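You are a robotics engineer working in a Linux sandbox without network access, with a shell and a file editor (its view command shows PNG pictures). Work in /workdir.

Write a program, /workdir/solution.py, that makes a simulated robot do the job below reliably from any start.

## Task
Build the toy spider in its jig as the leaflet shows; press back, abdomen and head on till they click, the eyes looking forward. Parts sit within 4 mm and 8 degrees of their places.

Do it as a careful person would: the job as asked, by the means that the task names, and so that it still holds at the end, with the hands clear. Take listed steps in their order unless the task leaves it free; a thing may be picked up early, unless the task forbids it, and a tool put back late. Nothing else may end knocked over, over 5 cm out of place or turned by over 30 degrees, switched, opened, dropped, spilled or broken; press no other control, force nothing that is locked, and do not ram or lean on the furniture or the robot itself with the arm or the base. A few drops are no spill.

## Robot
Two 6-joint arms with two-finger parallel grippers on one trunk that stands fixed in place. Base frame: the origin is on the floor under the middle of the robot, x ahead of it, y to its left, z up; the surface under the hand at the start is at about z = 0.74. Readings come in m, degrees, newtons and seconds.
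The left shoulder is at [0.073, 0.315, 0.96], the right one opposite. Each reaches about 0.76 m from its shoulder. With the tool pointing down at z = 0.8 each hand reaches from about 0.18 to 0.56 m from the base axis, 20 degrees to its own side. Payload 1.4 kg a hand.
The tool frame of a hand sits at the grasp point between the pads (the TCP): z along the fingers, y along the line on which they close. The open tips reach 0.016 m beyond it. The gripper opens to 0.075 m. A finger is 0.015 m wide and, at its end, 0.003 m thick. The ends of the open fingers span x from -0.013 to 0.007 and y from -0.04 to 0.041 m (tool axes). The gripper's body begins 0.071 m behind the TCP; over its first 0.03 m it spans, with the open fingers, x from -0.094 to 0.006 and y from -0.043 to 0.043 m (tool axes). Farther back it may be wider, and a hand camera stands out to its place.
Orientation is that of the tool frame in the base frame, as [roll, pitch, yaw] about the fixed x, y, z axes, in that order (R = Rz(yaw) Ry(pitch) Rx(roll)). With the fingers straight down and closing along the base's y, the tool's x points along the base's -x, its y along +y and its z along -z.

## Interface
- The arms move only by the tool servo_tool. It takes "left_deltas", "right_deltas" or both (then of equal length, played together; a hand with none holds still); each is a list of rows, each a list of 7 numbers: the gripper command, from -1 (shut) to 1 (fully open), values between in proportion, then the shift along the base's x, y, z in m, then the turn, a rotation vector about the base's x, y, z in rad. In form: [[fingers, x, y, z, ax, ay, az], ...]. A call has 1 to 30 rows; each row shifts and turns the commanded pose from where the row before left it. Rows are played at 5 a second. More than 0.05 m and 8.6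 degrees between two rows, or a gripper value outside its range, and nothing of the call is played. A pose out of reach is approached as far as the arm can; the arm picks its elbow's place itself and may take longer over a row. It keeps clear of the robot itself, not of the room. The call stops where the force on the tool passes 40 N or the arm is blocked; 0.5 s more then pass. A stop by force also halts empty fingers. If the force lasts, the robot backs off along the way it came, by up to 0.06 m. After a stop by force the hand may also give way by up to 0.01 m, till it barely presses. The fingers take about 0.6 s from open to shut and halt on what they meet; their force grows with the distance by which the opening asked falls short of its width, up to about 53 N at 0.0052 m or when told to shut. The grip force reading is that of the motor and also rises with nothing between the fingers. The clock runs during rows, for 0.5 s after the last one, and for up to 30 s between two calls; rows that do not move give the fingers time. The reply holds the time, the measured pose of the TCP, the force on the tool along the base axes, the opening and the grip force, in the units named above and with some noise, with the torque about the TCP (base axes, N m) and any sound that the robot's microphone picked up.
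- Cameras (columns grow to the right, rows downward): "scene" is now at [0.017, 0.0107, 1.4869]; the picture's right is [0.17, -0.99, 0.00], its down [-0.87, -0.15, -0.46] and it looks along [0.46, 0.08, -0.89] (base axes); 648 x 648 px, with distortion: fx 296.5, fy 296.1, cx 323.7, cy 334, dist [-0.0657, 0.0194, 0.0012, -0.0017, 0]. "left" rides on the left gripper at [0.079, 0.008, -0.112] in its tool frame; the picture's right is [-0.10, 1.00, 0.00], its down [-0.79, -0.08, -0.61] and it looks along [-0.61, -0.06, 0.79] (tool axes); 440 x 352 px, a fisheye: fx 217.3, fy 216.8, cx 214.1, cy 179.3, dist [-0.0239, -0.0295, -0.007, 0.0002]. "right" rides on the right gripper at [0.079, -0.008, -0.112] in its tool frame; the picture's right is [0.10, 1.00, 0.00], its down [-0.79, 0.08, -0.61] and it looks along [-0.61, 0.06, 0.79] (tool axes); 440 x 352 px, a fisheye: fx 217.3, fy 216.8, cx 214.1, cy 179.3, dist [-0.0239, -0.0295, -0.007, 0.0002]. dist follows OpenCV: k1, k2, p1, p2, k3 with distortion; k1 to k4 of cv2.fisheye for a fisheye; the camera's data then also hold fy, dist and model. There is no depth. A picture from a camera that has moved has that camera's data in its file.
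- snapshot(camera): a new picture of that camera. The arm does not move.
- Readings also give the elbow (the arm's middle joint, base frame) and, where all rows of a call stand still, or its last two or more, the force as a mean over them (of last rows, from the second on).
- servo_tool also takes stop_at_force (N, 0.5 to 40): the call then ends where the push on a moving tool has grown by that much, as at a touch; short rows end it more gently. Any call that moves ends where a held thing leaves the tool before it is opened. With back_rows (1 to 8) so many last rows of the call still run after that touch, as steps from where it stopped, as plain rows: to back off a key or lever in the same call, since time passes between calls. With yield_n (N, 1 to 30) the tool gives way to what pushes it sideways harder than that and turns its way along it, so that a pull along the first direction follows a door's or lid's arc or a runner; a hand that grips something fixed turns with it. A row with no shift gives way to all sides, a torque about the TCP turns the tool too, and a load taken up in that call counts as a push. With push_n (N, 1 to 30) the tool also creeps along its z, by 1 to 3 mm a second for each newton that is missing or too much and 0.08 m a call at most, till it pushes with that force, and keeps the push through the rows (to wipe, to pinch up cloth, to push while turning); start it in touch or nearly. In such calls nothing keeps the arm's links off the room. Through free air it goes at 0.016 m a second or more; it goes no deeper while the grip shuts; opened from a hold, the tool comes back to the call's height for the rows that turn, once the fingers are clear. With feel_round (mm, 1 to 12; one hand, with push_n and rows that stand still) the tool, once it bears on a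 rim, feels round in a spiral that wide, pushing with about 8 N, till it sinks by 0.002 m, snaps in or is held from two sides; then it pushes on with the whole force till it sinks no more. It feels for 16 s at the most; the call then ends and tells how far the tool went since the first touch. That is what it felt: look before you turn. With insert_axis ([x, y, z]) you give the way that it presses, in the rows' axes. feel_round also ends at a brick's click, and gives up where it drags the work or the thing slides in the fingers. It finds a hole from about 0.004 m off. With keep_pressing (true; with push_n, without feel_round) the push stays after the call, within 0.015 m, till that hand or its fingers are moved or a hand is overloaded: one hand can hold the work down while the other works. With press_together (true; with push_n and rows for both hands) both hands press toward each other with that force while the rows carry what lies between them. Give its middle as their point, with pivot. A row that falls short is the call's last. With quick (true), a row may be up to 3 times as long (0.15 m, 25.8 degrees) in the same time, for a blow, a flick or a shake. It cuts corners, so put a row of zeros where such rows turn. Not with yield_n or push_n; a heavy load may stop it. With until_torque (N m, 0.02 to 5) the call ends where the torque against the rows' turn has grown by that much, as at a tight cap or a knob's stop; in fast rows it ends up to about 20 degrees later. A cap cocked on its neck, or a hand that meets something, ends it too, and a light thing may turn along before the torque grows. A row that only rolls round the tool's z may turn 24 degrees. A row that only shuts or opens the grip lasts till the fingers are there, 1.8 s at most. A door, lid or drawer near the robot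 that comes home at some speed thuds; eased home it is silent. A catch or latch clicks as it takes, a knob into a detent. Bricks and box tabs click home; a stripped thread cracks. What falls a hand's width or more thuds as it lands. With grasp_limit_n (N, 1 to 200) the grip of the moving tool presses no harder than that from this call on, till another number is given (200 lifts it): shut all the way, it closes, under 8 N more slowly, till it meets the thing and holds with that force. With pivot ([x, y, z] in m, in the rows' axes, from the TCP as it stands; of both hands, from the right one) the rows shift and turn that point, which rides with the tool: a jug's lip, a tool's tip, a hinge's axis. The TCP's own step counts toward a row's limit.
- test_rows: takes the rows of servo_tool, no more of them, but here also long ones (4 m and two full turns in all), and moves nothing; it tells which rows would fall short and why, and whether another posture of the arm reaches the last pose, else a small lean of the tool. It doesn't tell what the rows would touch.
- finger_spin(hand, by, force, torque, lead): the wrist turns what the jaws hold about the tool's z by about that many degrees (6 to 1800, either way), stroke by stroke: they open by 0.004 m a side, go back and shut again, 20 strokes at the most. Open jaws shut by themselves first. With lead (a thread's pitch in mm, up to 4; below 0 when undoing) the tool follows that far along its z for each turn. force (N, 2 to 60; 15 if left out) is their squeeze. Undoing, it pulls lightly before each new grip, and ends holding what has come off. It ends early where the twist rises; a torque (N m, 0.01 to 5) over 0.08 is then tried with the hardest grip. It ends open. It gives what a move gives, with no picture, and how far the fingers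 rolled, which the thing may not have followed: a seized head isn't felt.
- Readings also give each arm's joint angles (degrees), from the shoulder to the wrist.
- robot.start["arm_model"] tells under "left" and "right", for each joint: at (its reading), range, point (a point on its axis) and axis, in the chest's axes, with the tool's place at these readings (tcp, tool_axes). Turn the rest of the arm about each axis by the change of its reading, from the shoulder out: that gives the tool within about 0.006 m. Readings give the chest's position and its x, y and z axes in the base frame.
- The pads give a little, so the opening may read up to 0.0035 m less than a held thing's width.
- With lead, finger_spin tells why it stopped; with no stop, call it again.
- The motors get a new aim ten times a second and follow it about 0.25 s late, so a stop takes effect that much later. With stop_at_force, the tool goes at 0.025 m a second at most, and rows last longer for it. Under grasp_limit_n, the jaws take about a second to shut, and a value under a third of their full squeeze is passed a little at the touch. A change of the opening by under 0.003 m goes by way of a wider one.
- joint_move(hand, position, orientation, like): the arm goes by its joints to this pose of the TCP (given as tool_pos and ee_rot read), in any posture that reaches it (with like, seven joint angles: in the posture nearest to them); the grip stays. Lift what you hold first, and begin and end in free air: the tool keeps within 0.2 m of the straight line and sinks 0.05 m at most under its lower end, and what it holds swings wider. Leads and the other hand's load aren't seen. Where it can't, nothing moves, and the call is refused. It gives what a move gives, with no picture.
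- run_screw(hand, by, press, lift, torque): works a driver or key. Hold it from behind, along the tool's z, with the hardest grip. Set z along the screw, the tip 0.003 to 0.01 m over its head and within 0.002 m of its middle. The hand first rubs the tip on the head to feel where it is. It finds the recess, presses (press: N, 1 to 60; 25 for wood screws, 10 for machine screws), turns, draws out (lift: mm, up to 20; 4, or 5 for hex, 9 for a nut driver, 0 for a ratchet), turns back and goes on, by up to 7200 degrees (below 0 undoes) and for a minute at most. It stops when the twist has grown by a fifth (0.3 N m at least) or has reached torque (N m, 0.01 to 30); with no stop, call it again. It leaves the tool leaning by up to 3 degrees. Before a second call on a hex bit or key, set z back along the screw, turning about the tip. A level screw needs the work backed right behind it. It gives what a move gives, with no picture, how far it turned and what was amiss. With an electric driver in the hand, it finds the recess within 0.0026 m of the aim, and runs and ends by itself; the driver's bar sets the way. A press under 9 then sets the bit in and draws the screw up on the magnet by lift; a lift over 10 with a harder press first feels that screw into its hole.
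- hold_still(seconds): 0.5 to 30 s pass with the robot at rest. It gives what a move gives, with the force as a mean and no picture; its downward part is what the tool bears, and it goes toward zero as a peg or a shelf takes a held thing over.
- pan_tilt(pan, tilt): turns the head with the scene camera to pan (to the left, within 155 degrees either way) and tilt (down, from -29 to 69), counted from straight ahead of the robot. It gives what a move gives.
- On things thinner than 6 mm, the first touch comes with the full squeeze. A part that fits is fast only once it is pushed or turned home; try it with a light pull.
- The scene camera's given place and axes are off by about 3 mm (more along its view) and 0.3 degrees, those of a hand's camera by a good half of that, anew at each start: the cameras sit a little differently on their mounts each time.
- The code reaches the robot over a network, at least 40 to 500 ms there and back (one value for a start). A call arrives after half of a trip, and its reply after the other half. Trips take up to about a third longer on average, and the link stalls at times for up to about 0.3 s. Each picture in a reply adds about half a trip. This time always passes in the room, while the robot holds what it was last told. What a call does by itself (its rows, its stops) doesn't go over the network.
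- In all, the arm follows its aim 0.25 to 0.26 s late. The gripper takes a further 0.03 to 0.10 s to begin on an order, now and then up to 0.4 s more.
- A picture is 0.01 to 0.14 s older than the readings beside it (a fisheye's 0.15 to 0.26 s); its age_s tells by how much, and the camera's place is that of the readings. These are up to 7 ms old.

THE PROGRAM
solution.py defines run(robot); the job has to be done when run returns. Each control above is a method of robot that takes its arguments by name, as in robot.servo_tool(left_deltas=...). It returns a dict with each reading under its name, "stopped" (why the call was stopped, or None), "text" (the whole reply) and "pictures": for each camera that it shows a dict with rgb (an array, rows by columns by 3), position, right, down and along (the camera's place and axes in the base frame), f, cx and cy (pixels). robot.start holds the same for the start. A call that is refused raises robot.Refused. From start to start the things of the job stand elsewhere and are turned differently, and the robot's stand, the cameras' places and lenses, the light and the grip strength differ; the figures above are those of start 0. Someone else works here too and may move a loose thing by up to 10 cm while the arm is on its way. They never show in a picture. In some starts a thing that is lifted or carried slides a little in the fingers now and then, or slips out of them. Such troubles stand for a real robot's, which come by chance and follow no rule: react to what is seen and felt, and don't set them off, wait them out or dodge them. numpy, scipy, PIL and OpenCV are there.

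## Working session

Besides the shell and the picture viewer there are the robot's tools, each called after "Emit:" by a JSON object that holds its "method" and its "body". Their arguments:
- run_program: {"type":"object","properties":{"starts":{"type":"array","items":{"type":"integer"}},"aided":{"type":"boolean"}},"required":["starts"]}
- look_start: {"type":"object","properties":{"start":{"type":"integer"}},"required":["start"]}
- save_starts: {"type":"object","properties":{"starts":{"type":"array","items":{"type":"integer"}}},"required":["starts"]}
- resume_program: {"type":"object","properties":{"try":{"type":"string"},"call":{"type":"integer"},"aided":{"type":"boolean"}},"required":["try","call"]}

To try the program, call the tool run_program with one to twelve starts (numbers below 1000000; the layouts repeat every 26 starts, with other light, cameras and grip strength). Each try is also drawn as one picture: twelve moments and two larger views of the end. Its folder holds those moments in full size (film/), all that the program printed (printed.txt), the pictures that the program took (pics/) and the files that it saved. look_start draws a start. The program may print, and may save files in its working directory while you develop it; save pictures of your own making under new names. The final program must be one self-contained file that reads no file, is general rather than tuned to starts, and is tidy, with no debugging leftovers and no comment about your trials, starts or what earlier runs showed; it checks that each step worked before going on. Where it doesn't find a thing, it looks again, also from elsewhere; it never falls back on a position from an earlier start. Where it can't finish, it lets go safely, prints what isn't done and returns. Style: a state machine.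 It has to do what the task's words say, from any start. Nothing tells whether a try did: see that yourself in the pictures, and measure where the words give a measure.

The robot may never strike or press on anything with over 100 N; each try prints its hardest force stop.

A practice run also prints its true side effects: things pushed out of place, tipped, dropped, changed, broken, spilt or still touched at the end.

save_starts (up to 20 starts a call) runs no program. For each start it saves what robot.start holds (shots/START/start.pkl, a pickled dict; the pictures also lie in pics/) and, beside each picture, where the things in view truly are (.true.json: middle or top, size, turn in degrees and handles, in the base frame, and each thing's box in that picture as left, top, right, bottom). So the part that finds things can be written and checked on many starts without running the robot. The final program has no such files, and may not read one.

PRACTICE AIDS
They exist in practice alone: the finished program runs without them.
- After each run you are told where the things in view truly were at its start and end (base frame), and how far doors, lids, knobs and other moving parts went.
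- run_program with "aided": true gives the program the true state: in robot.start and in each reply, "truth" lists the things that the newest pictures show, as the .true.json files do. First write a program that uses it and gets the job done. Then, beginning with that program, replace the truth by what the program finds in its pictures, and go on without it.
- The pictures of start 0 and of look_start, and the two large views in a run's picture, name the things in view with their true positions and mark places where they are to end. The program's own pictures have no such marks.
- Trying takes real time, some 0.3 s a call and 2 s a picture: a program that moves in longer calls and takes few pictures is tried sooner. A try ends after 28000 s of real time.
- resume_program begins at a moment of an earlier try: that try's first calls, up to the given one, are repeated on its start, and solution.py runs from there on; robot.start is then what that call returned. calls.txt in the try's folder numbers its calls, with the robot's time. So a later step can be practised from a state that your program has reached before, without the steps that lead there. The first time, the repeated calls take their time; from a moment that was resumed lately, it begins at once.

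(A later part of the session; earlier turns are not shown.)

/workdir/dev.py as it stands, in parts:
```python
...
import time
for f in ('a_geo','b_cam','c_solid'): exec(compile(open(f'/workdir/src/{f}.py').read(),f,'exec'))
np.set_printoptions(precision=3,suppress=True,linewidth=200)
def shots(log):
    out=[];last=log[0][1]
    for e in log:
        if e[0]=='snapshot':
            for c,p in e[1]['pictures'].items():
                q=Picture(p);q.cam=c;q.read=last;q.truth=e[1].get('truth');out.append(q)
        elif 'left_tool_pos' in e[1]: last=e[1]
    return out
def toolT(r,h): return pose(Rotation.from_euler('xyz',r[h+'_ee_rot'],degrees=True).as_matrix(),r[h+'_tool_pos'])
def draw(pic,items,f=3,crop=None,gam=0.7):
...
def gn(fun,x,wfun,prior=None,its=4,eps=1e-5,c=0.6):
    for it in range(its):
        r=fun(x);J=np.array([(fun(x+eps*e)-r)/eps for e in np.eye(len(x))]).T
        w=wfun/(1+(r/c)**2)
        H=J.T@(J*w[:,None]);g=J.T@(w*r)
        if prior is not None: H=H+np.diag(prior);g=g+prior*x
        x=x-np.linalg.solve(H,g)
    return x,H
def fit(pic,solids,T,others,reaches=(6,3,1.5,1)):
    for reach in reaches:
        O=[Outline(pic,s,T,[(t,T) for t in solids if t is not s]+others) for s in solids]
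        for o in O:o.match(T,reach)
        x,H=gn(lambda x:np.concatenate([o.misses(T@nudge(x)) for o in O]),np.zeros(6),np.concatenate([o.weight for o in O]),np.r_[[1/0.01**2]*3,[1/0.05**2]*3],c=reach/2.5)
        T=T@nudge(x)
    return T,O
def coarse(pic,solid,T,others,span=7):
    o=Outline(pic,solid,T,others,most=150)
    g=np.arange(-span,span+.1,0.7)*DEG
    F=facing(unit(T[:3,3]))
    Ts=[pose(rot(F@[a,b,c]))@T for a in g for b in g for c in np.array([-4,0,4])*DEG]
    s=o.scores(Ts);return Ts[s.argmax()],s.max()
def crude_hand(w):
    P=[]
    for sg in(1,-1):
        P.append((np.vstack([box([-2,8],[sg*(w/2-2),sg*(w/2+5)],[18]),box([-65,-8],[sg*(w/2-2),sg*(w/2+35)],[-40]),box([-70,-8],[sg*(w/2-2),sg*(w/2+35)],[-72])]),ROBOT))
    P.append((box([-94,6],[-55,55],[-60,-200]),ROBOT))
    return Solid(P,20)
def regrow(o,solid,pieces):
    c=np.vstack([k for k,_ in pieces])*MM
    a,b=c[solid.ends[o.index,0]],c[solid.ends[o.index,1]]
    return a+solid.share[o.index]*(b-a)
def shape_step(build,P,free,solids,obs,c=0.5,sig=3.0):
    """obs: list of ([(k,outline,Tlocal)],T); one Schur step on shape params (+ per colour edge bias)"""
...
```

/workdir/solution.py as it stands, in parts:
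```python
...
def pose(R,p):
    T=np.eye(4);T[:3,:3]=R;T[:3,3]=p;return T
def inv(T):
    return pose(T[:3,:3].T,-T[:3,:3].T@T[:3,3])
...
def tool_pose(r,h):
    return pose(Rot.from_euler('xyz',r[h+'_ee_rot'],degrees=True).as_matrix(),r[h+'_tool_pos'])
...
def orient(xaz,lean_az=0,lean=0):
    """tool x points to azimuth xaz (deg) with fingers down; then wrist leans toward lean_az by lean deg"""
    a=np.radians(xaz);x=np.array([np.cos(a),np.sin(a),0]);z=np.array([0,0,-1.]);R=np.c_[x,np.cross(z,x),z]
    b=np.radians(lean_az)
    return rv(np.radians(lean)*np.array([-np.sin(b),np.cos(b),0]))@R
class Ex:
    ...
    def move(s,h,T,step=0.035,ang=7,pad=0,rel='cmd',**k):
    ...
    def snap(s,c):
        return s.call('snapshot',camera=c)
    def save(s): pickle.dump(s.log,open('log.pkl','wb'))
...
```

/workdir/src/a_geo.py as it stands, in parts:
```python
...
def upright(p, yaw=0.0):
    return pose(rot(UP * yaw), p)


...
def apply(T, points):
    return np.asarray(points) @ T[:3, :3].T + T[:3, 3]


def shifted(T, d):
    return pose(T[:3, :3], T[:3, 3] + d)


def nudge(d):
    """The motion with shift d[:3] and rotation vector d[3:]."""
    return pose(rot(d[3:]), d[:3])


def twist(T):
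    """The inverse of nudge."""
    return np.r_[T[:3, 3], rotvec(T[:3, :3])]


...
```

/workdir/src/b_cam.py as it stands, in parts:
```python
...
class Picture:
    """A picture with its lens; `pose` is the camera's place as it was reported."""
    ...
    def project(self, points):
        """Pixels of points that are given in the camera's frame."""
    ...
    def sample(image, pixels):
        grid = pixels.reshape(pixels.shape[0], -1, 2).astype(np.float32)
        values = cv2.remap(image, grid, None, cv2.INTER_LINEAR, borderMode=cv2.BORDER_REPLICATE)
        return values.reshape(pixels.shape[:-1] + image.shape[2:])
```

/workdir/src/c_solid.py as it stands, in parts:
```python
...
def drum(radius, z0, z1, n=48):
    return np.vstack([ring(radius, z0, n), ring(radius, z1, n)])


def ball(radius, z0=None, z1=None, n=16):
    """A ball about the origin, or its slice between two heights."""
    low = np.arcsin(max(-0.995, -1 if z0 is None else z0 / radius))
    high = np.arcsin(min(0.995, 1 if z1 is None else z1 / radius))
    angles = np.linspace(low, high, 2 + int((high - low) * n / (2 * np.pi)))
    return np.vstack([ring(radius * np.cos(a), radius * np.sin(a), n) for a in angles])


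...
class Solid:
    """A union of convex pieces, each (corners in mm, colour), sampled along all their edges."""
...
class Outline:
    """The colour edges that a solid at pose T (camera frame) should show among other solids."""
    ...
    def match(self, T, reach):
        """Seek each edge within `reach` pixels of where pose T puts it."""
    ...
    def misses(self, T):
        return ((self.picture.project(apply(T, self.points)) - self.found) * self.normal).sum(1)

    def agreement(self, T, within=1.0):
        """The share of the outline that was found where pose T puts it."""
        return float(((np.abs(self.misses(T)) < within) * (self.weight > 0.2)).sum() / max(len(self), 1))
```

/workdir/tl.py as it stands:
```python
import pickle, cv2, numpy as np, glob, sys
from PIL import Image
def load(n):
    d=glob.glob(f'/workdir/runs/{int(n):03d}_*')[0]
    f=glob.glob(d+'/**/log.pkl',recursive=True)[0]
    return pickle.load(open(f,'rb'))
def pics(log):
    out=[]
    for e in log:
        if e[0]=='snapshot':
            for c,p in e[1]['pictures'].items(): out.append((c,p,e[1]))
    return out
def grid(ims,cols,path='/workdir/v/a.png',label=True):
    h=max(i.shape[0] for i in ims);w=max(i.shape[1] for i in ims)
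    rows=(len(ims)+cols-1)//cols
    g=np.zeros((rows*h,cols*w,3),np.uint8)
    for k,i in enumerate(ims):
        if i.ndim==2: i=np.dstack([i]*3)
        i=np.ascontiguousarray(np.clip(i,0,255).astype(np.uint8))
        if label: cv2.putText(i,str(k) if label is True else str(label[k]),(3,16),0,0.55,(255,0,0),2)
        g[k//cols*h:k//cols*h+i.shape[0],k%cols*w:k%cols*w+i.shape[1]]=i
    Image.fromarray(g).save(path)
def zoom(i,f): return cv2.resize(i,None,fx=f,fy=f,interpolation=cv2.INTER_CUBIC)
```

View /workdir/v/a.png

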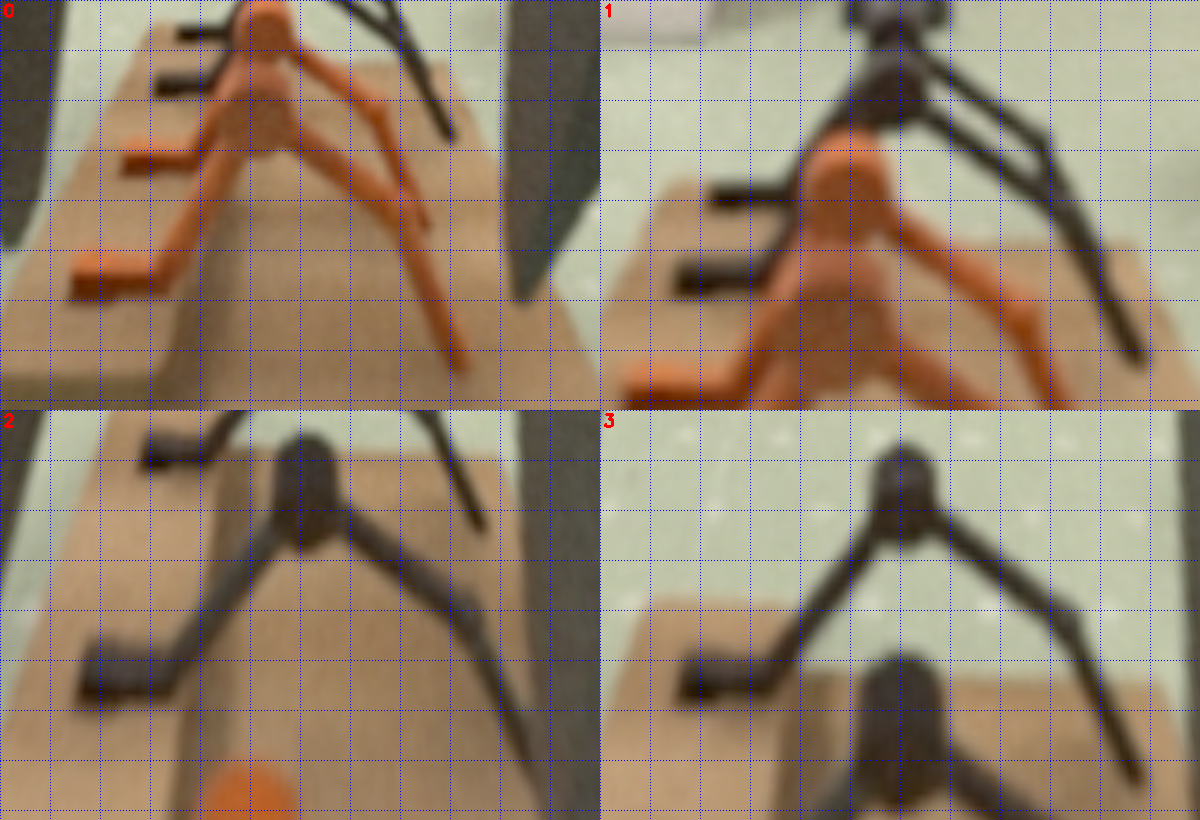

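```bash
cd /workdir; cat > src/e3.py <<'EOF'
def run(robot):
    e=Ex(robot)
    def grip(h,w,**k):
        e.g[h]=max(-1,w/0.0375-1); return e.move(h,e.cmd[h],pad=2,**k)
    def look(h):
        p=Picture(e.snap(h)['pictures'][h]);return p
    def exact(h,T):
        C=T.copy()
        for i in range(3):
            r=e.move(h,C);M=tool_pose(r,h);C=shifted(C,0.8*(T[:3,3]-M[:3,3]))
        return M
    try:
        th={}
        for t in robot.start['truth']: th.setdefault(t['name'],[]).append(t)
        rk=[t for t in th['leg block'] if t['centre'][1]>0][0]
        B=upright((*rk['centre'][:2],0.74),(rk['yaw']+180)*DEG)
        rack=Solid([(box([-60,60],[-92,92],[0,4]),WOOD),(box([-58,-26],[-92,92],[0,22]),WOOD)],4)
        h='left'
        def see(Tm,w=75):
            p=look(h);T=inv(p.pose)@B;oth=[(crude_hand(w),inv(p.pose)@Tm)]
            T,s=coarse(p,rack,T,oth);T,O=fit(p,[rack],T,oth,(8,5,3,1.5,1.5));print(s,O[0].agreement(T),twist(inv(B)@p.pose@T)*1000)
            return p.pose@T
        for xaz,laz,lean in((180,160,20),(230,200,20),(260,250,20),(200,0,15),(130,120,30),(90,90,30),(70,160,0)):
            R=orient(xaz,laz,lean);p=B[:3,3]+[0,0,0.04]-R[:,2]*0.075-R[:,0]*0.03;p[2]=max(p[2],0.85)
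            e.move(h,pose(R,p),pad=2);look(h)
        for knee in((-10,69,59),(0,-23,63)):
            K=np.array(knee)*MM
            L=pose(orient(0),K+[-0.003,0,0.008])
            grip(h,0.03)
            M=exact(h,shifted(B@L,[0,0,0.06]));B=see(M,30)
            M=exact(h,shifted(B@L,[0,0,0.02]));B=see(M,30)
            M=exact(h,B@L);look(h)
            grip(h,0);look(h)
            C0=e.cmd[h].copy()
            e.move(h,shifted(C0,[0,0,0.03]),step=0.005);look(h)
            e.move(h,shifted(C0,[0,0,0.11]))
            P=np.array([0.40,0.06,0.94])
            e.move(h,pose(orient(180),P),pad=2);look(h)
            R=orient(250,250,65)
            c=P+[0.02,0,-0.04]
            e.move('right',pose(R,c-R@[0.05,0,0.07]),pad=2);look('right')
            e.move('right',pose(R,c-R@[0.05,0,0.035]),pad=2);look('right')
            for az in(140,100,60):
                e.move(h,pose(orient(az),P+[0,0.02,0]),pad=2);look('right')
            e.move('right',pose(R,c-R@[0.05,0,0.15]),pad=2)
            e.move(h,shifted(C0,[0,0,0.11]))
            e.move(h,shifted(C0,[0,0,0.03]))
            exact(h,shifted(M,[0,0,0.02]));look(h)
            e.move(h,shifted(e.cmd[h],[0,0,-0.02]),step=0.003);look(h)
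            grip(h,0.03);e.move(h,shifted(C0,[0,0,0.08]));look(h)
        e.move(h,pose(orient(180),[0.26,0.46,0.96]));grip(h,0.075)
        h='right'
        for nm,z in(('spider back',0.762),('spider abdomen',0.768),('spider head',0.764)):
            c=np.array(th[nm][0]['centre']);c[2]=z
            T=pose(orient(200),c)
            e.move(h,shifted(T,[0,0,0.15]));exact(h,shifted(T,[0,0,0.05]));look(h);exact(h,T);look(h)
            C0=e.cmd[h].copy()
            grip(h,0);look(h)
            e.move(h,shifted(T,[0,0,0.15]));look(h)
            P=np.array([0.42,-0.04,0.98])
            R=orient(110,110,80)
            e.move(h,pose(orient(250,250,60),P),pad=2)
            e.move('left',pose(R,P-R@[0.03,0,0.07]),pad=2);look('left')
            e.move(h,pose(orient(250,250,90),P),pad=2);look('left')
            e.move(h,pose(orient(200,200,10),P),pad=2);look('left')
            e.move('left',pose(R,P-R@[0.03,0,0.17]),pad=2)
            e.move(h,shifted(C0,[0,0,0.1]));e.move(h,C0,step=0.01);grip(h,0.075);e.move(h,shifted(C0,[0,0,0.15]))
    finally:
        e.save()
EOF
python3 - <<'EOF'
d=open('/workdir/dev.py').read()
part=d[d.index('def gn('):d.index('def regrow')]
open('/workdir/solution.py','w').write(''.join(open(f'/workdir/src/{f}.py').read() for f in('k0','a_geo','b_cam','c_solid'))+part+open('/workdir/src/e3.py').read()+"        print('.\\n'*300)\n")
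EOF
```

```text
(no output)
```

Emit:
{"method": "run_program", "body": {"starts": [2], "aided": true}}

```text
start 2: the program ran to its end; ended at 248 s after 175 calls; force stops 0; side effects: none; picture: runs/006_start2/film.png
truly, at the start (base frame, m): short leg middle [0.335, 0.186, 0.775], turned 91.0 degrees; short leg middle [0.381, 0.187, 0.775], turned 91.0 degrees; long leg middle [0.427, 0.196, 0.777], turned 91.0 degrees; long leg middle [0.473, 0.197, 0.777], turned 91.0 degrees; short leg middle [0.415, -0.35, 0.775], turned -52.0 degrees; short leg middle [0.451, -0.322, 0.775], turned -52.0 degrees; long leg middle [0.492, -0.3, 0.777], turned -52.0 degrees; long leg middle [0.529, -0.272, 0.777], turned -52.0 degrees; spider back middle [0.301, 0.026, 0.752], turned -113.0 degrees; spider abdomen middle [0.321, -0.122, 0.764], turned -2.0 degrees; spider head middle [0.482, -0.172, 0.756], turned 2.0 degrees; leg block middle [0.404, 0.191, 0.751], turned -89.0 degrees; spider belly middle [0.509, -0.045, 0.762], turned -90.0 degrees; ball of twine middle [0.465, 0.334, 0.776], turned -60.0 degrees; treat insert middle [0.495, -0.59, 0.764], turned -80.0 degrees; leg block middle [0.472, -0.311, 0.751], turned -52.0 degrees
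truly, at the end (base frame, m): short leg middle [0.248, 0.148, 0.745], turned 47.0 degrees; short leg middle [0.403, 0.212, 0.775], turned 82.0 degrees; long leg middle [0.385, 0.129, 0.746], turned 178.0 degrees; long leg middle [0.495, 0.207, 0.777], turned 82.0 degrees; short leg middle [0.415, -0.35, 0.775], turned -52.0 degrees; short leg middle [0.451, -0.322, 0.775], turned -52.0 degrees; long leg middle [0.492, -0.3, 0.777], turned -52.0 degrees; long leg middle [0.529, -0.272, 0.777], turned -52.0 degrees; spider back middle [0.317, 0.017, 0.752], turned -113.0 degrees; spider abdomen middle [0.323, -0.121, 0.764], turned 2.0 degrees; spider head middle [0.482, -0.172, 0.756], turned 2.0 degrees; spider belly middle [0.509, -0.045, 0.762], turned -90.0 degrees; leg block middle [0.472, -0.311, 0.751], turned -52.0 degrees; leg block middle [0.426, 0.213, 0.751], turned -98.0 degrees; ball of twine middle [0.465, 0.334, 0.776], turned -60.0 degrees; leaflet middle [0.766, 0.062, 0.873], turned -93.0 degrees
8
right t 216.6 err mm [  6.1 -12.1  60.1] deg [ 6.2 -6.7  2.7] F [-2.0, -0.1, -1.1] None [14.3, 46.7, 0.0, 73.8, 51.5, 85.5, -8.1] 0.0748
right t 217.8 err mm [  7.1 -11.2  63.6] deg [ 6.3 -6.8  3. ] F [0.3, -0.7, 1.4] None [15.6, 50.2, 0.0, 78.3, 43.4, 85.6, -7.1] 0.0748
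right t 218.9 err mm [  8.3 -11.4  63.7] deg [ 6.3 -6.8  3.1] F [3.4, 0.7, -0.5] None [15.8, 51.5, 0.0, 79.0, 41.4, 85.6, -7.0] 0.0748
right t 221.2 err mm [  8.2 -11.3  62.6] deg [ 6.3 -6.7  2.9] F [1.8, 0.4, 1.3] None [15.8, 51.6, 0.0, 79.0, 41.4, 85.6, -6.8] 0.0325
right t 223.8 err mm [  8.1 -12.2  61.8] deg [ 6.2 -6.7  2.7] F [-7.3, -1.8, -2.8] None [14.2, 48.6, 0.0, 35.4, 88.0, 85.5, -8.2] 0.0325
right t 227.7 err mm [  8.6 -12.8  60.7] deg [ 7.4 -2.7  4.2] F [3.7, 0.5, 1.2] None [19.2, 4.4, 0.0, 107.7, 13.1, 40.7, -28.5] 0.0325
left t 229.5 err mm [-2.5 -0.2 -1.7] deg [-22.9  64.2  11.8] F [-3.8, 0.1, 0.6] None [19.7, 8.1, 0.0, 128.5, -30.8, 40.4, 57.1] 0.0748
right t 232.2 err mm [  9.2 -11.9  62.6] deg [ 6.8 -5.4  3.2] F [-0.7, 0.2, 1.9] None [15.0, 12.4, 0.0, 135.3, -73.2, 32.4, 10.1] 0.0325
right t 236.7 err mm [  8.2 -12.   63.1] deg [ 6.3 -7.2  3.7] F [-3.4, -3.5, -3.5] None [33.0, 37.5, 0.0, 39.2, 84.0, 90.1, 9.6] 0.0325
left t 239.0 err mm [-0.2 -0.7  0.8] deg [-23.5  64.   12.4] F [1.8, 0.3, 0.3] None [4.5, -6.0, 0.0, 135.5, -16.7, 26.7, 48.6] 0.0748
right t 241.4 err mm [  7.9 -12.1  62.5] deg [ 6.3 -6.8  2.6] F [-7.3, -1.7, -0.9] None [15.7, 43.6, 0.0, 69.6, 58.7, 85.7, -6.6] 0.0325
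right t 244.2 err mm [  8.4 -13.1  63.5] deg [ 6.1 -6.7  2.5] F [-4.1, -0.3, 2.3] None [15.6, 51.4, 0.0, 79.1, 41.4, 85.7, -6.7] 0.0325
right t 246.0 err mm [  9.1 -12.2  62.8] deg [ 6.1 -6.7  2.6] F [-4.7, -0.8, 1.6] None [15.7, 51.6, 0.0, 78.8, 41.4, 85.8, -6.6] 0.075
right t 247.9 err mm [  8.3 -11.1  59.9] deg [ 6.1 -6.5  2.8] F [0.9, 0.0, -1.5] None [15.8, 43.2, 0.0, 59.4, 69.5, 85.8, -6.7] 0.075
.
.
.
.
.
.
.
.
.
.
.
.
.
.
.
.
.
.
.
.
.
.
.
.
.
.
.
.
.
.
.
.
.
.
.
.
.
.
.
.
.
.
.
.
.
.
.
.
.
.
.
.
.
.
.
.
.
.
.
.
.
.
.
.
.
.
.
.
.
.
.
.
.
.
.
.
.
.
.
.
.
.
.
.
.
.
.
.
.
.
.
.
.
.
.
.
.
.
.
.
.
.
.
.
.
.
.
.
.
.
.
.
.
.
.
.
.
.
.
.
.
.
.
.
.
.
.
.
.
.
.
.
.
.
.
.
.
.
.
.
.
.
.
.
.
.
.
.
.
.
.
.
.
.
.
.
.
.
.
.
.
.
.
.
.
.
.
.
.
.
.
.
.
.
.
.
.
.
.
.
.
.
.
.
.
.
.
.
.
.
.
.
.
.
.
.
.
.
.
.
.
.
.
.
.
.
.
.
.
.
.
.
.
.
.
.
.
.
.
.
.
.
.
.
.
.
.
.
.
.
.
.
.
.
.
.
.
.
.
.
.
.
.
.
.
.
.
.
.
.
.
.
.
.
.
.
.
.
.
.
.
.
.
.
.
.
.
.
.
.
.
.
.
.
.
.
.
.
.
.
.
.
.
.
.
.
.
.
.
.
.
.
.
.
.
.
.
.
.
.
```

```bash
cd /workdir; cat > d1.py <<'EOF'
from dev import *
import re
L=load(6)
for e in L[1:]:
    if e[0]=='servo_tool':
        t=[l for l in e[1]['text'].split('\n') if not re.match(r'(left_|right_|chest|head|t:|left joints|right joints)',l)]
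        if t: print(e[1]['t'],[x[:250] for x in t])
S=shots(L)
print([(i,p.cam[0],p.read[p.cam+'_width']) for i,p in enumerate(S)][7:26])
sel=[8,9,10,11,12,13,14,15,16,17,18,19,23,24,25,28]
grid([S[i].rgb for i in sel],4,label=sel)
EOF
python3 d1.py
```

```text
57.3 ['left hand out of reach, approached as far as the arm can: row 3 (row 3: the arm would meet the other arm; short by 0.0 m and 7.0 degrees)']
58.7 ['left hand out of reach, approached as far as the arm can: row 1 (row 1: the arm would meet the other arm; short by 0.0 m and 7.0 degrees)']
101.1 ['right hand out of reach, approached as far as the arm can: row 2 (row 2: the arm would meet the other arm; short by 0.003 m and 0.0 degrees)']
167.4 ['right hand out of reach, approached as far as the arm can: row 6 (row 6: the arm would meet the other arm; short by 0.025 m and 1.0 degrees)', 'the right forearm leant on something, up to 5 N']
169.0 ['right hand out of reach, approached as far as the arm can: row 4 (row 4: the arm would meet the other arm; short by 0.008 m and 0.0 degrees)']
170.6 ['heard: thud']
172.4 ['right hand out of reach, approached as far as the arm can: row 5 (row 5: joint 4 at its end (1 is at the shoulder); short by 0.021 m and 0.0 degrees)', 'the right forearm leant on something, up to 8 N']
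198.8 ['right hand out of reach, approached as far as the arm can: row 14 (row 14: joint 4 at its end (1 is at the shoulder); short by 0.001 m and 6.0 degrees)']
211.5 ['right hand out of reach, approached as far as the arm can: row 6 (row 6: joint 4 at its end (1 is at the shoulder); short by 0.006 m and 0.0 degrees)']
[(7, 'l', 0.0298), (8, 'l', 0.0298), (9, 'l', 0.0298), (10, 'l', 0.0109), (11, 'l', 0.0109), (12, 'l', 0.0109), (13, 'r', 0.075), (14, 'r', 0.075), (15, 'r', 0.0741), (16, 'r', 0.0738), (17, 'r', 0.0738), (18, 'l', 0.0109), (19, 'l', 0.0109), (20, 'l', 0.0298), (21, 'l', 0.0298), (22, 'l', 0.0298), (23, 'l', 0.0298), (24, 'l', 0.0162), (25, 'l', 0.0144)]
```

View /workdir/v/a.png

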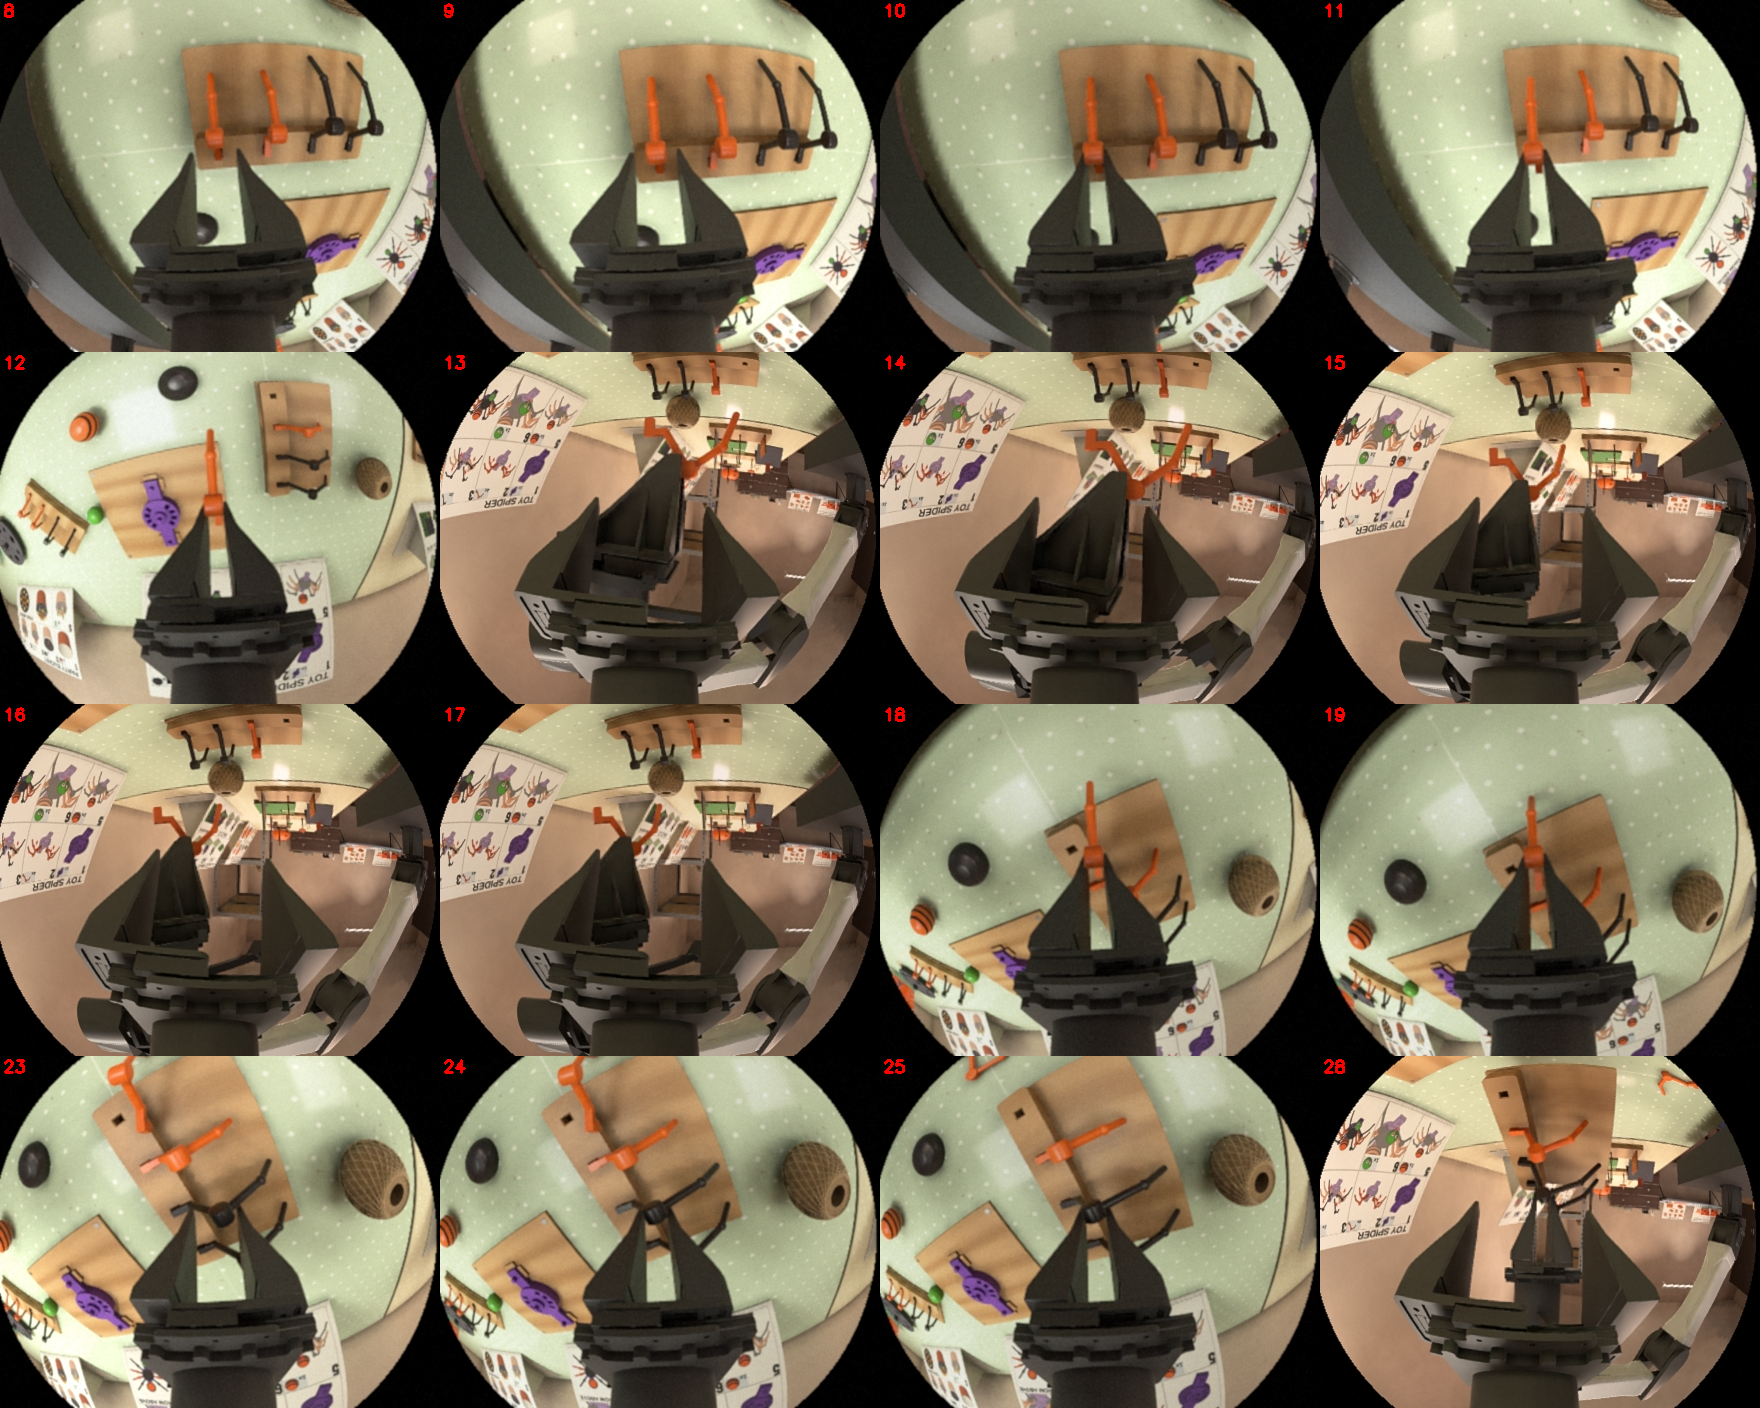

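```bash
cd /workdir
cat > d1.py <<'EOF'
from dev import *
S=shots(load(6))
print([(i,p.cam[0],p.read['right_width']) for i,p in enumerate(S)][35:])
def g(i): return (255*(i/255.)**0.6).astype(np.uint8)
sel=[36,37,39,40,43,44,46,47,50,51,53,54]
grid([g(S[i].rgb[:260]) for i in sel],4,label=sel)
EOF
python3 d1.py
```

```text
[(35, 'r', 0.075), (36, 'r', 0.075), (37, 'r', 0.0541), (38, 'r', 0.0541), (39, 'l', 0.0541), (40, 'l', 0.0541), (41, 'l', 0.054), (42, 'r', 0.075), (43, 'r', 0.075), (44, 'r', 0.0469), (45, 'r', 0.0469), (46, 'l', 0.0469), (47, 'l', 0.0469), (48, 'l', 0.0469), (49, 'r', 0.0748), (50, 'r', 0.0748), (51, 'r', 0.0325), (52, 'r', 0.0325), (53, 'l', 0.0325), (54, 'l', 0.0325), (55, 'l', 0.0325)]
```

View /workdir/v/a.png

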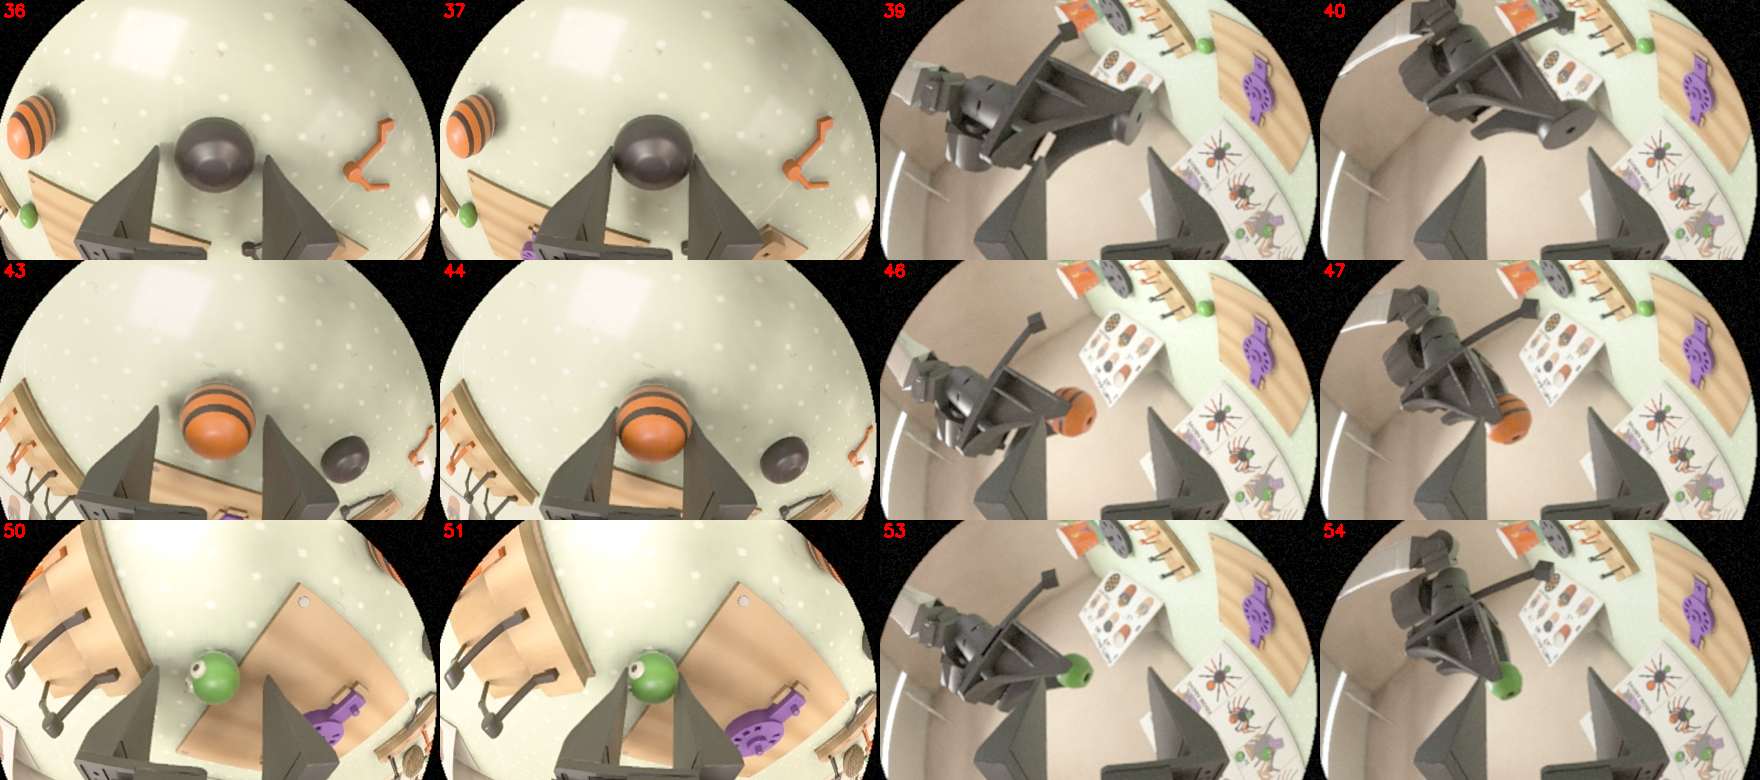

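```bash
cd /workdir; cat > d5.py <<'EOF'
from dev import *
P=dict(bz=5,r0=-58,r1=-26,ry=92,rz=22,tx=-40,hw=2.8,h0=-4,h1=12,hz=4,kr=7,kw=6,sx=30,sz=37,sax=61,saz=16,sfx=73,sfz=-15,lx=40,lz=41,lax=75,laz=18,lfx=90,lfz=-15,r_1=2.5,r_2=2.3,r_3=2,ar=3,hx=12,hzz=2,tl=4,tw=2.8,td=12)
def leg(P,k):
    g=P.get;K=np.array([g(k+'x'),0,g(k+'z')]);A=np.array([g(k+'ax'),0,g(k+'az')]);F=[g(k+'fx'),0,g(k+'fz')];c=ORANGE if k=='s' else BLACK
    return [(x,c) for x in (box([g('h0'),g('h1')],[-g('hw'),g('hw')],[0,g('hz')]),box([g('h0'),g('tl')],[-g('tw'),g('tw')],[-g('td'),1]),rod([g('hx'),0,g('hzz')],K,g('r_1')),drum(g('kr'),-g('kw'),g('kw'),24)[:,[0,2,1]]+K,rod(K,A,g('r_2')),ball(g('ar'))+A,rod(A,F,g('r_3')))]
def build(P):
    g=P.get
    rail=np.vstack([drum(4,0,g('rz'),16)+[x,y,0] for x in(g('r0')+4,g('r1')-4) for y in(-g('ry')+4,g('ry')-4)])
    r=[(box([-60,60],[-92,92],[0,g('bz')]),WOOD),(rail,WOOD)]
    return [r]+[[(x+[g('tx'),0,g('rz')],c) for x,c in leg(P,k)] for k in'sl']
if __name__=='__main__':
  V=[];S6=shots(load(6))
  slots=[(0,np.eye(4))]+[(k,upright((0,y*MM,0))) for k,y in((1,69),(1,23),(2,-23),(2,-69))]
  for S,B in(([p for p in shots(load(4)) if p.cam!='scene'][9:14],upright((0.387,0.35,0.74),91*DEG)),(S6[:10],upright((0.404,0.191,0.74),91*DEG))):
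    for p in S: V.append([p,inv(p.pose)@B,[(crude_hand(p.read['left_width']*1000),inv(p.pose)@toolT(p.read,p.cam))],slots])
  for p in S6[13:17]:
    Tl=inv(p.pose)@toolT(p.read,'left')
    V.append([p,Tl@pose(np.diag([1,-1,-1]),(0.013,0,0.071)),[(crude_hand(75),inv(p.pose)@toolT(p.read,p.cam))],[(1,np.eye(4))]])
  for it in range(10):
    sol=[Solid(b,s) for b,s in zip(build(P),(4,1,1))];obs=[]
    for v in V:
        p,T,oth,sl=v
        if it==0: T,s=coarse(p,sol[sl[0][0]],T,oth,9);print(round(s,2),end=' ')
        for reach in (8,5,3) if it==0 else (3,) if it<4 else (1.5,):
            O=[(k,Outline(p,sol[k],T@L,oth+[(sol[k2],T@L2) for k2,L2 in sl if L2 is not L]),L) for k,L in sl]
            for k,o,L in O:o.match(T@L,reach)
            x,H=gn(lambda x:np.concatenate([o.misses(T@nudge(x)@L) for k,o,L in O]),np.zeros(6),np.concatenate([o.weight for k,o,L in O]),np.r_[[1/0.01**2]*3,[1/0.05**2]*3],c=reach/2.5);T=T@nudge(x)
        v[1]=T;obs.append((O,T))
    e=shape_step(build,P,[k for k in P if k not in('rz',)],sol,obs,c=1.5 if it<4 else .5)
    print(e,P if it in(9,) else '')
  ims=[]
  for i in(2,9,15,16,17,18):
    O,T=obs[i];c=V[i][0].project(apply(T,[0,0.03*(i<15),0.04]));ims.append(draw(V[i][0],[(o,T@L) for k,o,L in O],4,(c[0]-70,c[1]-50,140,100)))
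  grid(ims,3)
  pickle.dump([(v[1]) for v in V],open('legfit.pkl','wb'))
EOF
python3 d5.py
```

```text
0.66 0.66 0.66 0.63 0.6 0.63 0.62 0.54 0.63 0.57 0.58 0.54 0.62 0.68 0.68 0.55 0.47 0.44 0.43 0.9630231454959313 
0.36568636120358405 
0.3295984297187993 
0.3181218801607082 
0.30665913670757194 
0.2988215958491075 
0.2983729983831326 
0.2981833520934009 
0.2977680542833652 
0.3000376244723274 {'bz': 5.088, 'r0': -57.02, 'r1': -23.39, 'ry': 89.798, 'rz': 22, 'tx': -40.501, 'hw': 3.151, 'h0': -3.984, 'h1': 14.102, 'hz': 4.995, 'kr': 6.821, 'kw': 5.5, 'sx': 32.843, 'sz': 35.798, 'sax': 60.046, 'saz': 15.685, 'sfx': 72.099, 'sfz': -13.447, 'lx': 39.956, 'lz': 39.701, 'lax': 73.231, 'laz': 15.662, 'lfx': 87.868, 'lfz': -12.808, 'r_1': 2.889, 'r_2': 2.933, 'r_3': 2.634, 'ar': 3.871, 'hx': 13.229, 'hzz': 1.761, 'tl': 3.282, 'tw': 4.409, 'td': 11.077}
```

View /workdir/v/a.png

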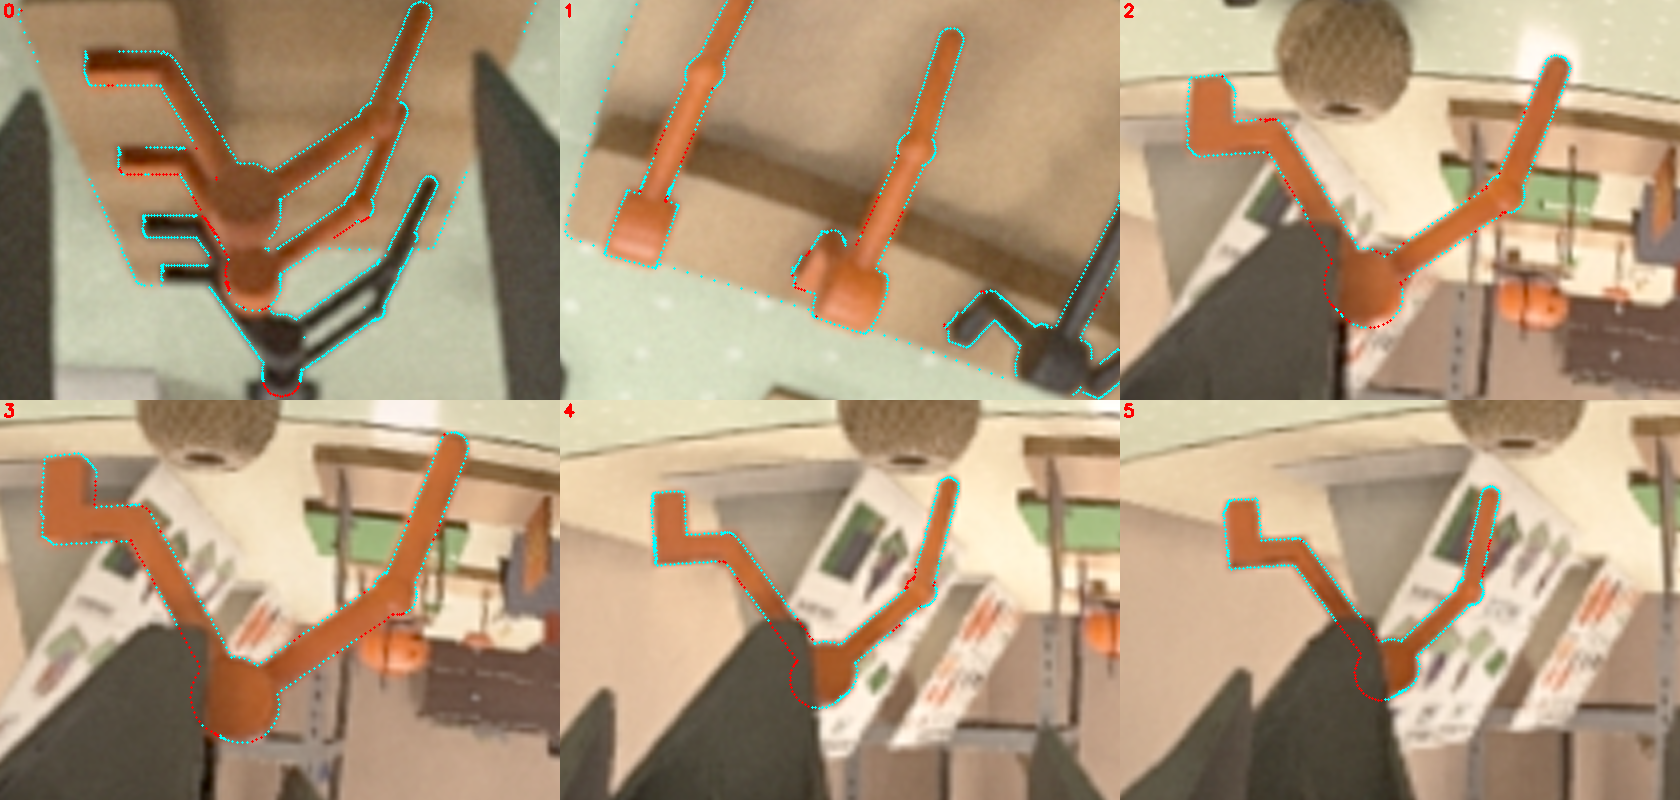

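```bash
cd /workdir
cat > d1.py <<'EOF'
from d5 import *
P={'bz': 5.088, 'r0': -57.02, 'r1': -23.39, 'ry': 89.798, 'rz': 22, 'tx': -40.501, 'hw': 3.151, 'h0': -3.984, 'h1': 14.102, 'hz': 4.995, 'kr': 6.821, 'kw': 5.5, 'sx': 32.843, 'sz': 35.798, 'sax': 60.046, 'saz': 15.685, 'sfx': 72.099, 'sfz': -13.447, 'lx': 39.956, 'lz': 39.701, 'lax': 73.231, 'laz': 15.662, 'lfx': 87.868, 'lfz': -12.808, 'r_1': 2.889, 'r_2': 2.933, 'r_3': 2.634, 'ar': 3.871, 'hx': 13.229, 'hzz': 1.761, 'tl': 4, 'tw': 3, 'td': 11.5}
S=shots(load(6));Ts=pickle.load(open('legfit.pkl','rb'))
sol=Solid(build(P)[1],1)
p=S[12];X=inv(p.pose)@toolT(p.read,'left')
T,O=fit(p,[sol],Ts[14],[],(3,2,1.5));G=inv(X)@T
K=np.array([P['tx']+P['sx'],0,22+P['sz']])*MM
print(apply(G,K)*1000,apply(inv(X)@Ts[14],K)*1000,G)
ims=[]
for k,Tk in((13,Ts[15]),(14,Ts[16])):
    p=S[k];T=Tk@inv(G)
    z,x=np.mgrid[-0.09:0.03:0.00025,-0.1:0.03:0.00025]
    im=p.sample(p.rgb,p.project(apply(T,np.dstack([x,x*0-0.007,z]))))
    im=(255*(im/255)**.5).astype(np.uint8)
    im[::40,::3]=(0,0,255);im[::3,::40]=(0,0,255);im[360]=im[:,400]=(255,0,0)
    ims.append(im)
m=np.median([pickle.load(open(f'shots/{s}/start.pkl','rb'))['pictures']['left']['rgb'] for s in range(26)],0)
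p=S[0];X=inv(p.pose)@toolT(p.read,'left')
im=p.sample(m.astype(np.float32),p.project(apply(X,np.dstack([x,x*0-0.0375,z]))));im=(255*(im/255)**.5).astype(np.uint8)
im[::40,::3]=(0,0,255);im[::3,::40]=(0,0,255);im[360]=im[:,400]=(255,0,0)
grid(ims+[im],3)
EOF
python3 d1.py
```

```text
[ 8.373 72.215  7.056] [ 8.358 71.006  7.219] [[ 0.999  0.004  0.037  0.014]
 [ 0.004 -1.     0.     0.072]
 [ 0.037 -0.    -0.999  0.065]
 [ 0.     0.     0.     1.   ]]
```

View /workdir/v/a.png

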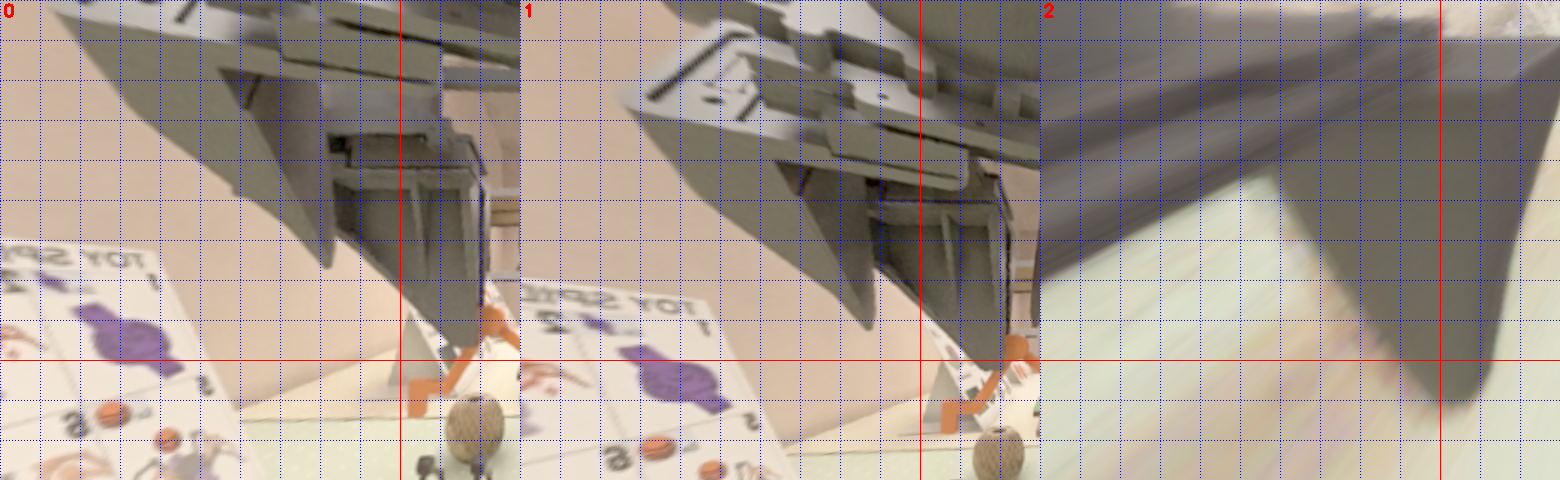

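```bash
cd /workdir; sed -i 's/T,O=fit(p,\[sol\],Ts\[14\]/Ts[14]=Ts[14]@upright((0,0.069,0));T,O=fit(p,[sol],Ts[14]/; s/x\*0-0.0375,z/x*0-0.0385,z/' d1.py; cat >> d1.py <<'EOF'
p=S[12]
grid(ims+[zoom((255*(p.rgb[130:352,100:340]/255)**.5).astype(np.uint8),2)],3)
EOF
python3 d1.py
```

```text
[8.956 0.547 5.982] [8.33  2.006 7.077] [[ 0.999 -0.01   0.036  0.015]
 [-0.009 -1.    -0.022  0.002]
 [ 0.036  0.022 -0.999  0.064]
 [ 0.     0.     0.     1.   ]]
```

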